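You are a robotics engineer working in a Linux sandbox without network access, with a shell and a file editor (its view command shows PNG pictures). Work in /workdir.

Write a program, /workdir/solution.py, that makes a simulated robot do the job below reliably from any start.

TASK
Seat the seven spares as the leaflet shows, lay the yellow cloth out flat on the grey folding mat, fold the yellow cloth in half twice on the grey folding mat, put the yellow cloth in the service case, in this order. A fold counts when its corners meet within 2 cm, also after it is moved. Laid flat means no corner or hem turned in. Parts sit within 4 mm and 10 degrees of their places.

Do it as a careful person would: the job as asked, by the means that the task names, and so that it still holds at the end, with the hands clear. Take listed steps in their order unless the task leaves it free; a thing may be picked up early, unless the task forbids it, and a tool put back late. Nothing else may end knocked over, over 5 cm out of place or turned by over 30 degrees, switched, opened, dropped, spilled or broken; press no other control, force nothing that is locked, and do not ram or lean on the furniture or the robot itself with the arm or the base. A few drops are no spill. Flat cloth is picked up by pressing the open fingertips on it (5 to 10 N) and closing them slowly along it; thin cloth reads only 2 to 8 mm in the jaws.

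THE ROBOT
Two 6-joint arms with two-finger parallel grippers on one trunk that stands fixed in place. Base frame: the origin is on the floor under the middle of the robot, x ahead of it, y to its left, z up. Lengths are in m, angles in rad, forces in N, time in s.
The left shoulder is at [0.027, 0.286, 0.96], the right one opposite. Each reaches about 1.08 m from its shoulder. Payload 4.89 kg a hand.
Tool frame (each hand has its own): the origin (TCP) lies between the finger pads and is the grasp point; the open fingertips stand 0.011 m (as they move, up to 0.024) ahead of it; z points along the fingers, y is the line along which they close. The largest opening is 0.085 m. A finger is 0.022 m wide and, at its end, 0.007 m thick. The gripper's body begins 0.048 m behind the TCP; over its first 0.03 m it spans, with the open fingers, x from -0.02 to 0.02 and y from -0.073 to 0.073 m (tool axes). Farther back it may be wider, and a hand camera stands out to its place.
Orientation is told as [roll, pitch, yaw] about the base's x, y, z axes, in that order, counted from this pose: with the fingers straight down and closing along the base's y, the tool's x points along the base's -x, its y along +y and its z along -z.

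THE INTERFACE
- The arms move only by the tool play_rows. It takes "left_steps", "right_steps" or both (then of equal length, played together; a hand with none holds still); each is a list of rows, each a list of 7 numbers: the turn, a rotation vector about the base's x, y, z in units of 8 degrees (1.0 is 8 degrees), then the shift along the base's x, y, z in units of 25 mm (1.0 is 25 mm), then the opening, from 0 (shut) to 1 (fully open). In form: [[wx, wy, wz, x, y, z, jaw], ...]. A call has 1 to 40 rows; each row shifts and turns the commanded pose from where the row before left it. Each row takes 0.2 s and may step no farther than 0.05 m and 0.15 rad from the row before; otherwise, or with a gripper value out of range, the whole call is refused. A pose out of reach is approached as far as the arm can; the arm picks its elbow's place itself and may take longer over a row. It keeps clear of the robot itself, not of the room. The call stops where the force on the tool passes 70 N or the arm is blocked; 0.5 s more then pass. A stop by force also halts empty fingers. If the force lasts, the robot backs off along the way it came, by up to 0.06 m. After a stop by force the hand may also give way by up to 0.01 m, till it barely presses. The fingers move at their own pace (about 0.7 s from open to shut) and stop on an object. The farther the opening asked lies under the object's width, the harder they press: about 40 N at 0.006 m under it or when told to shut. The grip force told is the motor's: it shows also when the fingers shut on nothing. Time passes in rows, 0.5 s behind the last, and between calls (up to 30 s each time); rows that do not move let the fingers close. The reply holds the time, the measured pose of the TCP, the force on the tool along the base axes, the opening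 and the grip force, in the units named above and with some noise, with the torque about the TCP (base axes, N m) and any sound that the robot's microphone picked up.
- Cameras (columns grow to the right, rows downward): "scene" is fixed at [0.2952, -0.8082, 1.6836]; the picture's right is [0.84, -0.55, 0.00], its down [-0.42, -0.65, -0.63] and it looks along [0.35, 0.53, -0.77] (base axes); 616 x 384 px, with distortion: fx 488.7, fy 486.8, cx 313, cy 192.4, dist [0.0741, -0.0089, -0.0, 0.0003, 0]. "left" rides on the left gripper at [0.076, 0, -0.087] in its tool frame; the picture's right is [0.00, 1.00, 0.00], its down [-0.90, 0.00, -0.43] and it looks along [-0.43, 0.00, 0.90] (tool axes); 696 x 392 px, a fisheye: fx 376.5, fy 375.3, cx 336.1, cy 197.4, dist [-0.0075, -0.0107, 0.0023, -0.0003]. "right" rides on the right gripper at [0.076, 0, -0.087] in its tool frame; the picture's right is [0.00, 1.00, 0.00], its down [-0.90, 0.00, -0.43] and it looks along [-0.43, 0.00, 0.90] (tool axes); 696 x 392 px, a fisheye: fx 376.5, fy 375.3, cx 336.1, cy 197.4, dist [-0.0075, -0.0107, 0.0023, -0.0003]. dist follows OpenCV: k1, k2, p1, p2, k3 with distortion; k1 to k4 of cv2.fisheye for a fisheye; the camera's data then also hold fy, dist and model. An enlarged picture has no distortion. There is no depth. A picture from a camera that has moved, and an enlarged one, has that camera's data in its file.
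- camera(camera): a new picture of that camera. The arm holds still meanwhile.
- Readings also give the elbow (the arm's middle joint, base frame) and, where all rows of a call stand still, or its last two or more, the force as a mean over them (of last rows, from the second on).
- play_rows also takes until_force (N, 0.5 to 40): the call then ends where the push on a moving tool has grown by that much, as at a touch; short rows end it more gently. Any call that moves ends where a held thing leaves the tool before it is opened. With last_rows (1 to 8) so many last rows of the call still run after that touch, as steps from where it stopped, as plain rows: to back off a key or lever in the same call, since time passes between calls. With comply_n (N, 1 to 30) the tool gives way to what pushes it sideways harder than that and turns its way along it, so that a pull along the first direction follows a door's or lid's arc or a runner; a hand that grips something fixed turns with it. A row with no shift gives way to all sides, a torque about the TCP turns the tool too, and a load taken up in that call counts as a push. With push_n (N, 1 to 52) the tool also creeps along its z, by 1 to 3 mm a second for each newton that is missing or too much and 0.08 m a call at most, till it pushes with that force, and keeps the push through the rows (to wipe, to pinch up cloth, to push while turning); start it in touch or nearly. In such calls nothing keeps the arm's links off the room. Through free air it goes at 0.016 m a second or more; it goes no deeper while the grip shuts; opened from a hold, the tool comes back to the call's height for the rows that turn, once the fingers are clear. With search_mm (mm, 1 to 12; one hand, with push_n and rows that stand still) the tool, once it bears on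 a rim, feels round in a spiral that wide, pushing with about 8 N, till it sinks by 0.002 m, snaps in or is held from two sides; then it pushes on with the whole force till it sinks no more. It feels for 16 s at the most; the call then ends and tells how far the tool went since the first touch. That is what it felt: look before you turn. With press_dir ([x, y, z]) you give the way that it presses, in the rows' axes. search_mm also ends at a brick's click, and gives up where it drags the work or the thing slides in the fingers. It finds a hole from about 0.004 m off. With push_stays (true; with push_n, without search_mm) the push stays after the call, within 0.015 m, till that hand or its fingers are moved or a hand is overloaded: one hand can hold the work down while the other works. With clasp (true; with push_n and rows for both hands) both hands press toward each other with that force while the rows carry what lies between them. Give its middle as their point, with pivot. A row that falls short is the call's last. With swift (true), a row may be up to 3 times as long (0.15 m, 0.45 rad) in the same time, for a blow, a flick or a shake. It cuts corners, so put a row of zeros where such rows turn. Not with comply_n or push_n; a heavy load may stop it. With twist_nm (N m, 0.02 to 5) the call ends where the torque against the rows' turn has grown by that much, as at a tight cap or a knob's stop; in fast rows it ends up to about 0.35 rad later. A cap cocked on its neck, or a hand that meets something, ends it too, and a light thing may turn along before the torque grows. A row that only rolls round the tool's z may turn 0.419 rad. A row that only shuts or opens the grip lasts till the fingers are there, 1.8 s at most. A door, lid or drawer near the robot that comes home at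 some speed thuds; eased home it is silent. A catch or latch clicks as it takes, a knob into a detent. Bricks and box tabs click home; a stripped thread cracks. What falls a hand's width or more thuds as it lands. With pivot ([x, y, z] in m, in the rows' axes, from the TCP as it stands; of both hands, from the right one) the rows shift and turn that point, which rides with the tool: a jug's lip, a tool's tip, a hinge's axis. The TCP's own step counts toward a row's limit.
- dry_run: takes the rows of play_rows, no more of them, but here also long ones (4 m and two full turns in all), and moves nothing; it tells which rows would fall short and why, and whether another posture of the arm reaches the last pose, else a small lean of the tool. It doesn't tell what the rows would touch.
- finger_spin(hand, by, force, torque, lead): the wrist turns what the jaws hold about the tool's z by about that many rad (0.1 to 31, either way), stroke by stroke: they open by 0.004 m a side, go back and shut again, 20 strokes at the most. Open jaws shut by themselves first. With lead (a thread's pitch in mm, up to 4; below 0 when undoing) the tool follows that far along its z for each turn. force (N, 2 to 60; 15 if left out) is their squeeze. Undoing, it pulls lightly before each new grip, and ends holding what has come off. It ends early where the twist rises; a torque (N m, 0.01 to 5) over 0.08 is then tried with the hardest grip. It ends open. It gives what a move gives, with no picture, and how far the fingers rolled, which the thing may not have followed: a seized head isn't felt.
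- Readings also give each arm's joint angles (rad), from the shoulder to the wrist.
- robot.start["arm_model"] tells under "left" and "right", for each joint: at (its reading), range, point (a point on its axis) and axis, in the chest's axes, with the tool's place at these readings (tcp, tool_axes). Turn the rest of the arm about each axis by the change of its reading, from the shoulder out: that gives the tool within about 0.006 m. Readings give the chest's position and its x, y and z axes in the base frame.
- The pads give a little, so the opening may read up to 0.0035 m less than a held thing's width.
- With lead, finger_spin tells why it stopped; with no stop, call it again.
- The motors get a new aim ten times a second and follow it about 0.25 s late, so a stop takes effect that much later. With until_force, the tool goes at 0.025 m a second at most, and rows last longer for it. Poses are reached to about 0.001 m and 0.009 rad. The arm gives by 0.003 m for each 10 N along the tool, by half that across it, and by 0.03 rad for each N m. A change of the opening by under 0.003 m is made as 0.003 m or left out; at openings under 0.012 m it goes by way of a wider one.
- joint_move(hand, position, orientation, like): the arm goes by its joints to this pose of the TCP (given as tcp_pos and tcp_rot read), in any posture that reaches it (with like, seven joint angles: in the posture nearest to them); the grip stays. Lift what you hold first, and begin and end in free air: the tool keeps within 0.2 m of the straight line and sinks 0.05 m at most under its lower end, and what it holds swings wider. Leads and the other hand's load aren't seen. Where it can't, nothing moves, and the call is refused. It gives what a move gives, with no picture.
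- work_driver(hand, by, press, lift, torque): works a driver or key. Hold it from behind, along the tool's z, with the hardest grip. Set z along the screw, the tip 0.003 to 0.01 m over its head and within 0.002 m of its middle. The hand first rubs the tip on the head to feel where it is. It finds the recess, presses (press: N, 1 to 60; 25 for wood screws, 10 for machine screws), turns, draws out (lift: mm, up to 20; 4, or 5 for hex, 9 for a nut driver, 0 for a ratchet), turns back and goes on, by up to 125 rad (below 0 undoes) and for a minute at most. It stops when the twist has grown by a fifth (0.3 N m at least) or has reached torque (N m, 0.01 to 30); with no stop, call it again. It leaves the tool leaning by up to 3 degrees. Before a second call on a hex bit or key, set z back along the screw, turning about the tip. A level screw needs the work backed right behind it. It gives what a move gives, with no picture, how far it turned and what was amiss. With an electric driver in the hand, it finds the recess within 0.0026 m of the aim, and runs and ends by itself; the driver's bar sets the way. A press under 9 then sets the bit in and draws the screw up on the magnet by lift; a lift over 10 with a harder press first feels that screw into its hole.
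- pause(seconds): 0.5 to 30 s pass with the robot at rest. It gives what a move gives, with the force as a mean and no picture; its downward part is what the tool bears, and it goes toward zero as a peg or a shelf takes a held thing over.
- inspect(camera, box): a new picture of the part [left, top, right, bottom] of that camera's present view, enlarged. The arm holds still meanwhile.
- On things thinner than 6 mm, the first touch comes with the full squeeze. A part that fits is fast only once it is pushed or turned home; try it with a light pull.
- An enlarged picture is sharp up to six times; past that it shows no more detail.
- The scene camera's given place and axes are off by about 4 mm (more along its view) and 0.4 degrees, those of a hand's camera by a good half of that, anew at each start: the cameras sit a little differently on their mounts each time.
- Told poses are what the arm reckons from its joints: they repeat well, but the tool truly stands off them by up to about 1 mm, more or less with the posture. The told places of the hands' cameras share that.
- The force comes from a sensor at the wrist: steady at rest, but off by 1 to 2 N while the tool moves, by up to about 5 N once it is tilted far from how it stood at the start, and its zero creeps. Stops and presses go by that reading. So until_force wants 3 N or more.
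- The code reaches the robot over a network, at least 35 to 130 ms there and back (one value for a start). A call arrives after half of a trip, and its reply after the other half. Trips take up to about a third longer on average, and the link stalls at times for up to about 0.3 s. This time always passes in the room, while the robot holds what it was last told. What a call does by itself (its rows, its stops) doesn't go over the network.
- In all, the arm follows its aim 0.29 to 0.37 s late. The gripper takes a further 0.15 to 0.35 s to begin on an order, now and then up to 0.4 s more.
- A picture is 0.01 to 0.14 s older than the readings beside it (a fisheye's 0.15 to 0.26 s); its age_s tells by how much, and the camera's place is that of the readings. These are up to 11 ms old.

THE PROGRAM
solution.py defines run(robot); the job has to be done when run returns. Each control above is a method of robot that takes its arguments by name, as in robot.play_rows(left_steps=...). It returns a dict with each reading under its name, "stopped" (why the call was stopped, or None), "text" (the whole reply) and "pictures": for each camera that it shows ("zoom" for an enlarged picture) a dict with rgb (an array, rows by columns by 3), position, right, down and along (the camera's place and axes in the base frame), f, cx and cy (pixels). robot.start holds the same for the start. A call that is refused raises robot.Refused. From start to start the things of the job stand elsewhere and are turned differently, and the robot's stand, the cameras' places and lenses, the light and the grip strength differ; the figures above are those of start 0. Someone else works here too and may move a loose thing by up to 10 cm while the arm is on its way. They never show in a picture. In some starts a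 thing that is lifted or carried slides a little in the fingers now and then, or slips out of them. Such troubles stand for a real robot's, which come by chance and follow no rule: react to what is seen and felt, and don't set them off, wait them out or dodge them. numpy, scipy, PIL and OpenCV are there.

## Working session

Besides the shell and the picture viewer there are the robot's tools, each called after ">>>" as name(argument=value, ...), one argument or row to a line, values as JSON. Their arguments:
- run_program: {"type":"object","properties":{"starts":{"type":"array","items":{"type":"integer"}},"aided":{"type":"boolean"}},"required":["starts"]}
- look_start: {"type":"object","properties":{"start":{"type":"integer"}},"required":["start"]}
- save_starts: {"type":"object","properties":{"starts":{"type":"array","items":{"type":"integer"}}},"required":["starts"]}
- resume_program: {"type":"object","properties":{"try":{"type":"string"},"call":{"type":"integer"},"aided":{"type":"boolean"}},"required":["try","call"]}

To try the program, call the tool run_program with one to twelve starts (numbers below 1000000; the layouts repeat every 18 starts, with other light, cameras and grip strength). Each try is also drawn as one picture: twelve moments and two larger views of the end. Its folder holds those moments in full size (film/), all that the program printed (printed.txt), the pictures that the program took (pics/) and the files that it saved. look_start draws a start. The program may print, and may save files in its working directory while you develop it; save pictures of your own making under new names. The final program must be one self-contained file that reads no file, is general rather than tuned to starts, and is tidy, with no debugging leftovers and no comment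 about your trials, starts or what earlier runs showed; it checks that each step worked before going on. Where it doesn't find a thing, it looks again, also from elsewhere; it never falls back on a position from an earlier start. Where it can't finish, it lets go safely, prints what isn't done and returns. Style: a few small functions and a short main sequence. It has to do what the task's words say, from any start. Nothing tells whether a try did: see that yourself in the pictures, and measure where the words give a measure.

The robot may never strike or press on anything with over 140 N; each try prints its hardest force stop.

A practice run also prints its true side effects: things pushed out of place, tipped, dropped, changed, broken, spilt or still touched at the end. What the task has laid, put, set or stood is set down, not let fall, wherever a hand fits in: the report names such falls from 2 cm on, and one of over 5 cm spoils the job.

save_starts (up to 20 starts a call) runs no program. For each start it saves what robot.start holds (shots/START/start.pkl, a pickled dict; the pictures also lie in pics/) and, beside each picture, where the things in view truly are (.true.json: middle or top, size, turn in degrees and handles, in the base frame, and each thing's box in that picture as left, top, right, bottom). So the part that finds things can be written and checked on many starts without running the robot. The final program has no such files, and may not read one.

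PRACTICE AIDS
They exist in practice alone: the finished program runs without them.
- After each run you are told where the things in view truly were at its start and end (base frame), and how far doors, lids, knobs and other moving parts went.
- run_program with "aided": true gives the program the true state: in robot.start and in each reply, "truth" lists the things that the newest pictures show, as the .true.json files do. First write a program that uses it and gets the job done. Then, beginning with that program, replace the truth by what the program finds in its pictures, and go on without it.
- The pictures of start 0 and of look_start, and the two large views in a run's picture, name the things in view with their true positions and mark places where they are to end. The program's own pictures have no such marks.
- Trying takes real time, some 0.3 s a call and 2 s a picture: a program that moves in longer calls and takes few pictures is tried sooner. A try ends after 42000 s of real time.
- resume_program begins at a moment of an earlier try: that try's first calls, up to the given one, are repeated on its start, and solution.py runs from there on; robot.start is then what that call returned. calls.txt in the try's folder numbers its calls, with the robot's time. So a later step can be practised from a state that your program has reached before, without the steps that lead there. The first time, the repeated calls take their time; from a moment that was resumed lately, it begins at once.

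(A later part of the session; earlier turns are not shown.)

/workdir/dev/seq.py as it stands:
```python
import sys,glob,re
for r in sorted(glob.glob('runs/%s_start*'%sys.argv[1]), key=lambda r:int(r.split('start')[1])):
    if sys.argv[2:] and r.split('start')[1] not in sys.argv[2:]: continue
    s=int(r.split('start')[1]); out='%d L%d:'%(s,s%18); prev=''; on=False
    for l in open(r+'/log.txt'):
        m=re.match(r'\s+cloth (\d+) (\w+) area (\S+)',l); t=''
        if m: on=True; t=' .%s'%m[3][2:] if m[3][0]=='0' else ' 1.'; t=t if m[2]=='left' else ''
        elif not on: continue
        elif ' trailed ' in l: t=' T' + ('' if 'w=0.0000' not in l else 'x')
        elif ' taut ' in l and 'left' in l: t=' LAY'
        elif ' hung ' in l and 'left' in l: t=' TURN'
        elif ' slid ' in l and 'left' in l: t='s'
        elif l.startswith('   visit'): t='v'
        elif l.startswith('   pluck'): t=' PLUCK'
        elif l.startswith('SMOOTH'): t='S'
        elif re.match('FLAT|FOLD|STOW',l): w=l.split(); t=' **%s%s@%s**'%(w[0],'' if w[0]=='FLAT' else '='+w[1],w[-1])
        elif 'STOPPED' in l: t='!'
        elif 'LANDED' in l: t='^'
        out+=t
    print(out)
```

```bash
cd /workdir; python3 dev/seq.py 133; python3 dev/seq.py 128; grep -h faces runs/133_*/log.txt runs/128_*/log.txt | awk '{print $1,$(NF-100)}' 2>/dev/null | head -0; grep -H "faces" runs/133_*/log.txt | sed 's/p=.*w=/w=/; s/F=.*//' | head -100
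```

```text
127 L1: .21 T .31 T .33 T .47 T .39 T .45 T .42 T .50 T .39 T LAY .94ss TURN 1.vvv 1.v 1.v! 1.Ss TURN 1.vv! 1.v 1.v 1.Ss TURN 1.vv 1.v 1.Ss TURN 1.v 1.S **FLAT@1277** .53 **FOLD1=None@1318** .53 T .43 T LAY .83ss TURN 1.v 1.vv 1.v 1.Ss TURN
129 L3: .18 T .27 T .29 T .34 T .44 T LAY .94ss TURN 1.vvv 1.vvv 1.vv 1.Ss TURN 1.S **FLAT@943** .51 **FOLD1=None@988** .51 T .46 T .38 T .38 T .63ss TURN .76s TURN .99vv 1.vv .99S **FLAT@1353** .51 **FOLD1=1@1400** .27 **FOLD2=2@1454** **STOW=3@1490**
132 L6: .23 T .37 T .50 T LAY .41 T .38 T LAY .90ss TURN 1.v 1.v 1.Ss TURN 1.v 1.v 1.S **FLAT@844** .52 **FOLD1=1@881** .26 **FOLD2=2@926** **STOW=3@964**
134 L8: .20 T LAY .35 T LAY .74 .74 LAY .90s TURN 1.v 1.Ss TURN 1.v 1.vv 1.S **FLAT@775** .52 **FOLD1=1@816** .27 **FOLD2=None@865** .27 T .27 T .25 T .39 T LAY .44 T .36 T LAY .63s .66 LAY .72s TURN 1.v 1.Ss TURN 1.S **FLAT@1403** .52 **FOLD1=1@1444** .27 **FOLD2=2@1484** **STOW=3@1521**
136 L10: .28 T .37 T .27 T .40 T LAY .42 T LAY .88s TURN 1.Ss TURN 1.v 1.v 1.Ss TURN 1.S **FLAT@927** .52 **FOLD1=1@964** .26 **FOLD2=2@1010** **STOW=None@1047** PLUCK T .30 T .49 T .26 T .50 T LAY .95s TURN 1.v 1.Sssss .95 LAY 1.ssss TURN
137 L11: .24 T .32 T LAY .75s TURN 1.Ss TURN 1.v! 1.S **FLAT@623** .52 **FOLD1=None@670** .52 T .36 T .47 T .46 T LAY .53 T LAY .75s TURN .99vvvv 1.v 1.v 1.Ss TURN 1.v 1.vv 1.Ss TURN 1.v 1.v! 1.v! 1.S **FLAT@1322**! .51 **FOLD1=None@1358** .51 T LAY .71s TURN 1.v 1.vv! 1.v! 1.Ss TURN
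139 L13: .27 T .41 T .35 T .40 T LAY .62s .61 LAY .34 T LAY .66 LAY .88s TURN .92s TURN .90s TURN .91s TURN .90s .85 T LAY .81s .92 LAY .86s TURN .89 T LAY .42 T .39 T LAY .38 T .32 T .39 T .29 T LAY
141 L15: .25 T .41 T LAY .93s TURN 1.v 1.Ss TURN 1.v 1.v 1.S **FLAT@725** .52 **FOLD1=1@761** .27 **FOLD2=2@802** **STOW=3@840**
142 L16: .29 T .31 T .33 T .52 T .44 T .28 T! LAY .29 T LAY .41 T LAY .79s TURN 1.v 1.v 1.v 1.Ss TURN 1.vvv 1.v 1.S **FLAT@1050** .52 **FOLD1=None@1091** .53 T .31 T LAY .94s TURN 1.v 1.vvv 1.v! 1.Ss TURN 1.v 1.vv 1.v 1.Ss TURN
143 L17: .21 T LAY .61^ .60^ .61 LAY .58 .58 LAY .56 T .39 T LAY .37 T .31 T .40 T .44 T .36 T LAY .77^ .77 LAY .77 LAY .98 LAY .98vvvvv .99vv 1.v 1.S LAY .99vvv 1.vv 1.v 1.S **FLAT@1375** .52 **FOLD1=1@1421** .26 **FOLD2=None@1464** .26 T .26 T! LAY
146 L2: .29 T .44 T LAY .64s TURN .98v!v .98Ss TURN 1.S **FLAT@692** .52 **FOLD1=1@736** .26 **FOLD2=2@776** **STOW=3@813**
153 L9: .23 .21 T .32 T .44 T .42 T LAY .92ss TURN 1.v 1.Ss TURN 1.v 1.Sss TURN 1.S **FLAT@870** .51 **FOLD1=1@907** .26 **FOLD2=2@952** **STOW=3@990**
108 L0: .21 T .40 T LAY .90s TURN 1.vvv 1.v 1.Ss TURN 1.S **FLAT@372** .52 **FOLD1=1@407** .27 **FOLD2=2@450** **STOW=3@491**
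109 L1: .21 T .32 T LAY .85ss TURN 1.vv 1.vvv 1.v 1.Ss TURN 1.S **FLAT@405** .52 **FOLD1=None@447** .27 **FOLD2=2@502** **STOW=None@536**
110 L2: .29 T .57 LAY .84s TURN 1.v 1.v 1.v 1.Ss TURN 1.v 1.v 1.S **FLAT@343** .52 **FOLD1=1@379** .26 **FOLD2=2@419** **STOW=3@450**
111 L3: .18 T .34 T .37 T .37 T .32 .32 T .29 T LAY .97s TURN 1.v 1.v 1.v 1.Ss TURN 1.v 1.vv 1.v 1.S **FLAT@613** .52 **FOLD1=1@654** .26 **FOLD2=2@714** **STOW=None@753**
112 L4: .24 T .41 T LAY 1.s TURN 1.v!v!vvvv 1.Sss TURN 1.v 1.S **FLAT@390** .52 **FOLD1=1@424** .26 **FOLD2=2@465** **STOW=3@498**
113 L5: .29 T! LAY .97s TURN 1.v 1.v 1.v! 1.Ss TURN 1.S **FLAT@315** .52 **FOLD1=1@356** .27 **FOLD2=2@397** **STOW=3@429**
115 L7: .31 T LAY .81 LAY .75s TURN 1.Sssss .99 LAY 1.s TURN 1.v 1.v! 1.v 1.Sss TURN 1.S **FLAT@516** .52 **FOLD1=1@558** .26 **FOLD2=2@600** **STOW=3@634**
116 L8: .20 T .38 T LAY .94ss TURN 1.v 1.Sss TURN 1.v! 1.v 1.S **FLAT@379** .52 **FOLD1=1@416** .26 **FOLD2=2@467** **STOW=3@501**
117 L9: .23 .21 T .41 T .32 T LAY .84s TURN 1.Sss TURN 1.v 1.S **FLAT@424** .51 **FOLD1=1@458** .26 **FOLD2=2@500** **STOW=None@532**
120 L12: .28 T LAY .91ss TURN 1.v 1.v 1.v 1.Ss TURN 1.S **FLAT@308** .52 **FOLD1=1@346** .26 **FOLD2=2@388** **STOW=3@421**
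121 L13: .27 T .48 T .36 T .47 T LAY .36 T LAY .89s TURN 1.v 1.Ss TURN 1.v 1.vv 1.v 1.S **FLAT@562** .52 **FOLD1=1@605** .26 **FOLD2=2@658** **STOW=3@692**
122 L14: .19 .20 T .34 T LAY 1.s TURN 1.v 1.Ss TURN 1.v 1.S **FLAT@370** .52 **FOLD1=1@405** .27 **FOLD2=2@448** **STOW=3@480**
runs/133_start127/log.txt:488  841s(1450) faces45  left  w=0.0020 
runs/133_start127/log.txt:488  841s(1450) faces45  right w=0.0016 
runs/133_start127/log.txt:   snap 490 faces 0.97 [[0.565, 0.281, 0.755], [0.576, 0.023, 0.758], [0.829, 0.019, 0.743], [0.8, 0.265, 0.753]]
runs/133_start127/log.txt:   snap 492 faces 0.97 [[0.565, 0.281, 0.755], [0.576, 0.023, 0.758], [0.829, 0.019, 0.743], [0.8, 0.265, 0.753]]
runs/133_start127/log.txt:554  986s(1618) faces45  left  w=0.0016 
runs/133_start127/log.txt:554  986s(1618) faces45  right w=0.0016 
runs/133_start127/log.txt:   snap 556 faces 0.98 [[0.826, 0.292, 0.743], [0.82, 0.023, 0.743], [0.57, 0.026, 0.76], [0.559, 0.282, 0.744]]
runs/133_start127/log.txt:   snap 558 faces 0.98 [[0.826, 0.292, 0.743], [0.82, 0.023, 0.743], [0.57, 0.026, 0.76], [0.559, 0.282, 0.744]]
runs/133_start127/log.txt:612 1115s(1776) faces45  left  w=0.0016 
runs/133_start127/log.txt:612 1115s(1776) faces45  right w=0.0020 
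runs/133_start127/log.txt:   snap 614 faces 1.0 [[0.563, 0.278, 0.756], [0.559, 0.007, 0.759], [0.825, 0.005, 0.743], [0.825, 0.273, 0.747]]
runs/133_start127/log.txt:   snap 616 faces 1.0 [[0.563, 0.278, 0.756], [0.559, 0.007, 0.759], [0.825, 0.005, 0.743], [0.825, 0.273, 0.747]]
runs/133_start127/log.txt:665 1229s(1907) faces45  left  w=0.0016 
runs/133_start127/log.txt:665 1229s(1907) faces45  right w=0.0020 
runs/133_start127/log.txt:   snap 667 faces 0.97 [[0.831, 0.277, 0.743], [0.831, 0.001, 0.745], [0.577, 0.0, 0.754], [0.562, 0.268, 0.756]]
runs/133_start127/log.txt:   snap 669 faces 0.97 [[0.831, 0.277, 0.743], [0.831, 0.001, 0.745], [0.577, 0.0, 0.754], [0.562, 0.268, 0.756]]
runs/133_start127/log.txt:779 1463s(2413) faces45  left  w=0.0020 
runs/133_start127/log.txt:779 1463s(2413) faces45  right w=0.0020 
runs/133_start127/log.txt:   snap 781 faces 0.95 [[0.56, 0.265, 0.757], [0.815, 0.251, 0.756], [0.818, 0.003, 0.756], [0.557, 0.007, 0.762]]
runs/133_start127/log.txt:   snap 783 faces 0.95 [[0.56, 0.265, 0.757], [0.815, 0.251, 0.756], [0.818, 0.003, 0.756], [0.557, 0.007, 0.762]]
runs/133_start127/log.txt:837 1590s(2626) faces45  left  w=0.0020 
runs/133_start127/log.txt:837 1590s(2626) faces45  right w=0.0016 
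runs/133_start127/log.txt:   snap 839 faces 0.99 [[0.822, 0.286, 0.749], [0.559, 0.269, 0.746], [0.562, 0.014, 0.756], [0.826, 0.017, 0.745]]
runs/133_start127/log.txt:   snap 841 faces 0.99 [[0.822, 0.286, 0.749], [0.559, 0.269, 0.745], [0.562, 0.014, 0.756], [0.826, 0.017, 0.745]]
runs/133_start129/log.txt:424  734s(1216) faces45  left  w=0.0020 
runs/133_start129/log.txt:424  734s(1216) faces45  right w=0.0025 
runs/133_start129/log.txt:   snap 426 faces 0.96 [[0.571, -0.045, 0.749], [0.566, 0.217, 0.74], [0.814, 0.214, 0.757], [0.817, -0.041, 0.743]]
runs/133_start129/log.txt:   snap 428 faces 0.96 [[0.571, -0.045, 0.749], [0.566, 0.217, 0.74], [0.814, 0.214, 0.757], [0.817, -0.041, 0.743]]
runs/133_start129/log.txt:502  914s(1471) faces45  left  w=0.0017 
runs/133_start129/log.txt:502  914s(1471) faces45  right w=0.0020 
runs/133_start129/log.txt:   snap 504 faces 1.0 [[0.822, -0.042, 0.754], [0.827, 0.23, 0.754], [0.561, 0.233, 0.758], [0.56, -0.033, 0.76]]
runs/133_start129/log.txt:   snap 506 faces 1.0 [[0.822, -0.042, 0.754], [0.827, 0.23, 0.754], [0.561, 0.233, 0.758], [0.56, -0.033, 0.76]]
runs/133_start129/log.txt:639 1206s(2048) faces45  left  w=0.0025 
runs/133_start129/log.txt:639 1206s(2048) faces45  right w=0.0020 
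runs/133_start129/log.txt:   snap 641 faces 0.64 [[0.779, 0.173, 0.755], [0.586, 0.269, 0.743], [0.647, 0.053, 0.761], [0.64, 0.043, 0.745]]
runs/133_start129/log.txt:   snap 643 faces 0.64 [[0.779, 0.173, 0.755], [0.586, 0.269, 0.743], [0.647, 0.053, 0.761], [0.64, 0.043, 0.745]]
runs/133_start129/log.txt:664 1263s(2179) faces45  left  w=0.0017 
runs/133_start129/log.txt:664 1263s(2179) faces45  right w=0.0017 
runs/133_start129/log.txt:   snap 666 faces 0.96 [[0.564, 0.214, 0.754], [0.835, 0.217, 0.743], [0.822, -0.057, 0.749], [0.557, -0.041, 0.764]]
runs/133_start129/log.txt:   snap 668 faces 0.96 [[0.564, 0.214, 0.754], [0.835, 0.217, 0.743], [0.822, -0.057, 0.749], [0.557, -0.041, 0.764]]
runs/133_start129/log.txt:721 1431s(2477) faces45  left  w=0.0025 
runs/133_start129/log.txt:721 1431s(2477) faces45  right w=0.0031 
runs/133_start129/log.txt:   snap 723 faces 0.49 [[0.829, -0.046, 0.743], [0.562, -0.047, 0.757], [0.559, -0.046, 0.761], [0.827, -0.048, 0.743]]
runs/133_start129/log.txt:   snap 725 faces 0.49 [[0.829, -0.046, 0.743], [0.562, -0.047, 0.757], [0.559, -0.046, 0.761], [0.827, -0.048, 0.743]]
runs/133_start132/log.txt:387  679s(1206) faces45  left  w=0.0015 
runs/133_start132/log.txt:387  679s(1206) faces45  right w=0.0015 
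runs/133_start132/log.txt:   snap 389 faces 0.93 [[0.509, -0.125, 0.759], [0.756, -0.11, 0.753], [0.78, 0.143, 0.743], [0.522, 0.117, 0.744]]
runs/133_start132/log.txt:   snap 391 faces 0.93 [[0.509, -0.125, 0.759], [0.756, -0.11, 0.753], [0.78, 0.143, 0.743], [0.522, 0.117, 0.744]]
runs/133_start132/log.txt:432  767s(1357) faces45  left  w=0.0015 
runs/133_start132/log.txt:432  767s(1357) faces45  right w=0.0015 
runs/133_start132/log.txt:   snap 434 faces 0.99 [[0.787, -0.138, 0.745], [0.515, -0.133, 0.753], [0.513, 0.14, 0.755], [0.781, 0.135, 0.747]]
runs/133_start132/log.txt:   snap 436 faces 0.99 [[0.787, -0.138, 0.745], [0.515, -0.133, 0.753], [0.513, 0.14, 0.755], [0.781, 0.135, 0.747]]
runs/133_start132/log.txt:486  903s(1563) faces45  left  w=0.0024 
runs/133_start132/log.txt:486  903s(1563) faces45  right w=0.0024 
runs/133_start132/log.txt:   snap 488 faces 0.51 [[0.506, -0.12, 0.763], [0.772, -0.116, 0.757], [0.781, -0.12, 0.743], [0.512, -0.119, 0.756]]
runs/133_start132/log.txt:   snap 490 faces 0.51 [[0.506, -0.12, 0.763], [0.772, -0.116, 0.757], [0.781, -0.12, 0.743], [0.512, -0.119, 0.756]]
runs/133_start134/log.txt:356  627s(1034) faces45  left  w=0.0028 
runs/133_start134/log.txt:356  627s(1034) faces45  right w=0.0020 
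runs/133_start134/log.txt:   snap 358 faces 0.96 [[0.827, 0.136, 0.744], [0.561, 0.115, 0.758], [0.563, -0.135, 0.744], [0.821, -0.118, 0.764]]
runs/133_start134/log.txt:   snap 360 faces 0.96 [[0.827, 0.136, 0.744], [0.561, 0.115, 0.758], [0.563, -0.136, 0.744], [0.821, -0.118, 0.764]]
runs/133_start134/log.txt:391  696s(1172) faces45  left  w=0.0016 
runs/133_start134/log.txt:391  696s(1172) faces45  right w=0.0016 
runs/133_start134/log.txt:   snap 393 faces 0.99 [[0.563, 0.162, 0.753], [0.835, 0.153, 0.746], [0.833, -0.114, 0.748], [0.565, -0.11, 0.755]]
runs/133_start134/log.txt:   snap 395 faces 0.99 [[0.563, 0.162, 0.753], [0.835, 0.153, 0.746], [0.833, -0.114, 0.748], [0.565, -0.11, 0.755]]
runs/133_start134/log.txt:448  843s(1474) faces45  left  w=0.0028 
runs/133_start134/log.txt:448  843s(1474) faces45  right w=0.0092 
runs/133_start134/log.txt:   snap 450 faces 0.52 [[0.832, -0.121, 0.743], [0.565, -0.11, 0.754], [0.562, -0.12, 0.752], [0.822, -0.122, 0.747]]
runs/133_start134/log.txt:   snap 452 faces 0.52 [[0.832, -0.121, 0.743], [0.565, -0.11, 0.754], [0.562, -0.12, 0.752], [0.822, -0.122, 0.747]]
runs/133_start134/log.txt:666 1301s(2754) faces45  left  w=0.0084 
runs/133_start134/log.txt:666 1301s(2754) faces45  right w=0.0016 
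runs/133_start134/log.txt:   snap 668 faces 0.7 [[0.808, 0.104, 0.748], [0.636, -0.054, 0.746], [0.565, -0.15, 0.755], [0.557, 0.103, 0.761]]
runs/133_start134/log.txt:   snap 670 faces 0.7 [[0.808, 0.104, 0.748], [0.636, -0.054, 0.746], [0.565, -0.15, 0.755], [0.557, 0.103, 0.761]]
runs/133_start134/log.txt:703 1374s(2867) faces45  left  w=0.0016 
runs/133_start134/log.txt:703 1374s(2867) faces45  right w=0.0016 
runs/133_start134/log.txt:   snap 705 faces 1.0 [[0.564, 0.157, 0.754], [0.565, -0.107, 0.754], [0.838, -0.117, 0.743], [0.834, 0.158, 0.743]]
runs/133_start134/log.txt:   snap 707 faces 1.0 [[0.564, 0.157, 0.754], [0.565, -0.107, 0.754], [0.838, -0.117, 0.743], [0.834, 0.158, 0.743]]
runs/133_start134/log.txt:736 1461s(3081) faces45  left  w=0.0024 
runs/133_start134/log.txt:736 1461s(3081) faces45  right w=0.0024 
runs/133_start134/log.txt:   snap 738 faces 0.51 [[0.828, -0.121, 0.747], [0.822, -0.121, 0.756], [0.556, -0.122, 0.764], [0.56, -0.122, 0.758]]
runs/133_start134/log.txt:   snap 740 faces 0.51 [[0.828, -0.121, 0.747], [0.822, -0.121, 0.756], [0.556, -0.122, 0.764], [0.56, -0.122, 0.758]]
runs/133_start136/log.txt:435  755s(1265) faces45  left  w=0.0015 
runs/133_start136/log.txt:435  755s(1265) faces45  right w=0.0015 
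runs/133_start136/log.txt:   snap 437 faces 0.98 [[0.462, 0.169, 0.755], [0.463, -0.102, 0.754], [0.729, -0.101, 0.743], [0.71, 0.15, 0.756]]
runs/133_start136/log.txt:   snap 439 faces 0.98 [[0.462, 0.169, 0.755], [0.463, -0.102, 0.754], [0.729, -0.101, 0.743], [0.71, 0.15, 0.756]]
runs/133_start136/log.txt:463  809s(1354) faces45  left  w=0.0020 
runs/133_start136/log.txt:463  809s(1354) faces45  right w=0.0015 
runs/133_start136/log.txt:   snap 465 faces 0.99 [[0.728, 0.185, 0.743], [0.73, -0.093, 0.743], [0.46, -0.088, 0.758], [0.468, 0.164, 0.737]]
runs/133_start136/log.txt:   snap 467 faces 0.99 [[0.728, 0.185, 0.743], [0.73, -0.093, 0.743], [0.46, -0.088, 0.758], [0.468, 0.164, 0.737]]
runs/133_start136/log.txt:508  898s(1484) faces45  left  w=0.0015 
runs/133_start136/log.txt:508  898s(1484) faces45  right w=0.0015 
runs/133_start136/log.txt:   snap 510 faces 0.98 [[0.461, 0.2, 0.756], [0.464, -0.073, 0.753], [0.732, -0.077, 0.743], [0.73, 0.194, 0.743]]
runs/133_start136/log.txt:   snap 512 faces 0.98 [[0.461, 0.2, 0.756], [0.464, -0.073, 0.753], [0.732, -0.077, 0.743], [0.73, 0.194, 0.743]]
runs/133_start136/log.txt:541  986s(1617) faces45  left  w=0.0024 
runs/133_start136/log.txt:541  986s(1617) faces45  right w=0.0020 
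runs/133_start136/log.txt:   snap 543 faces 0.49 [[0.734, -0.081, 0.744], [0.724, -0.086, 0.743], [0.456, -0.082, 0.761], [0.466, -0.085, 0.751]]
runs/133_start136/log.txt:   snap 545 faces 0.49 [[0.734, -0.081, 0.744], [0.724, -0.086, 0.743], [0.456, -0.082, 0.761], [0.466, -0.085, 0.751]]
runs/133_start136/log.txt:696 1302s(2388) faces45  left  w=0.0015 
runs/133_start136/log.txt:696 1302s(2388) faces45  right w=0.0015 
runs/133_start136/log.txt:   snap 698 faces 0.98 [[0.469, 0.164, 0.755], [0.735, 0.167, 0.743], [0.721, -0.106, 0.759], [0.475, -0.096, 0.755]]
runs/133_start136/log.txt:   snap 700 faces 0.98 [[0.469, 0.164, 0.755], [0.735, 0.167, 0.743], [0.721, -0.106, 0.759], [0.475, -0.096, 0.755]]
```

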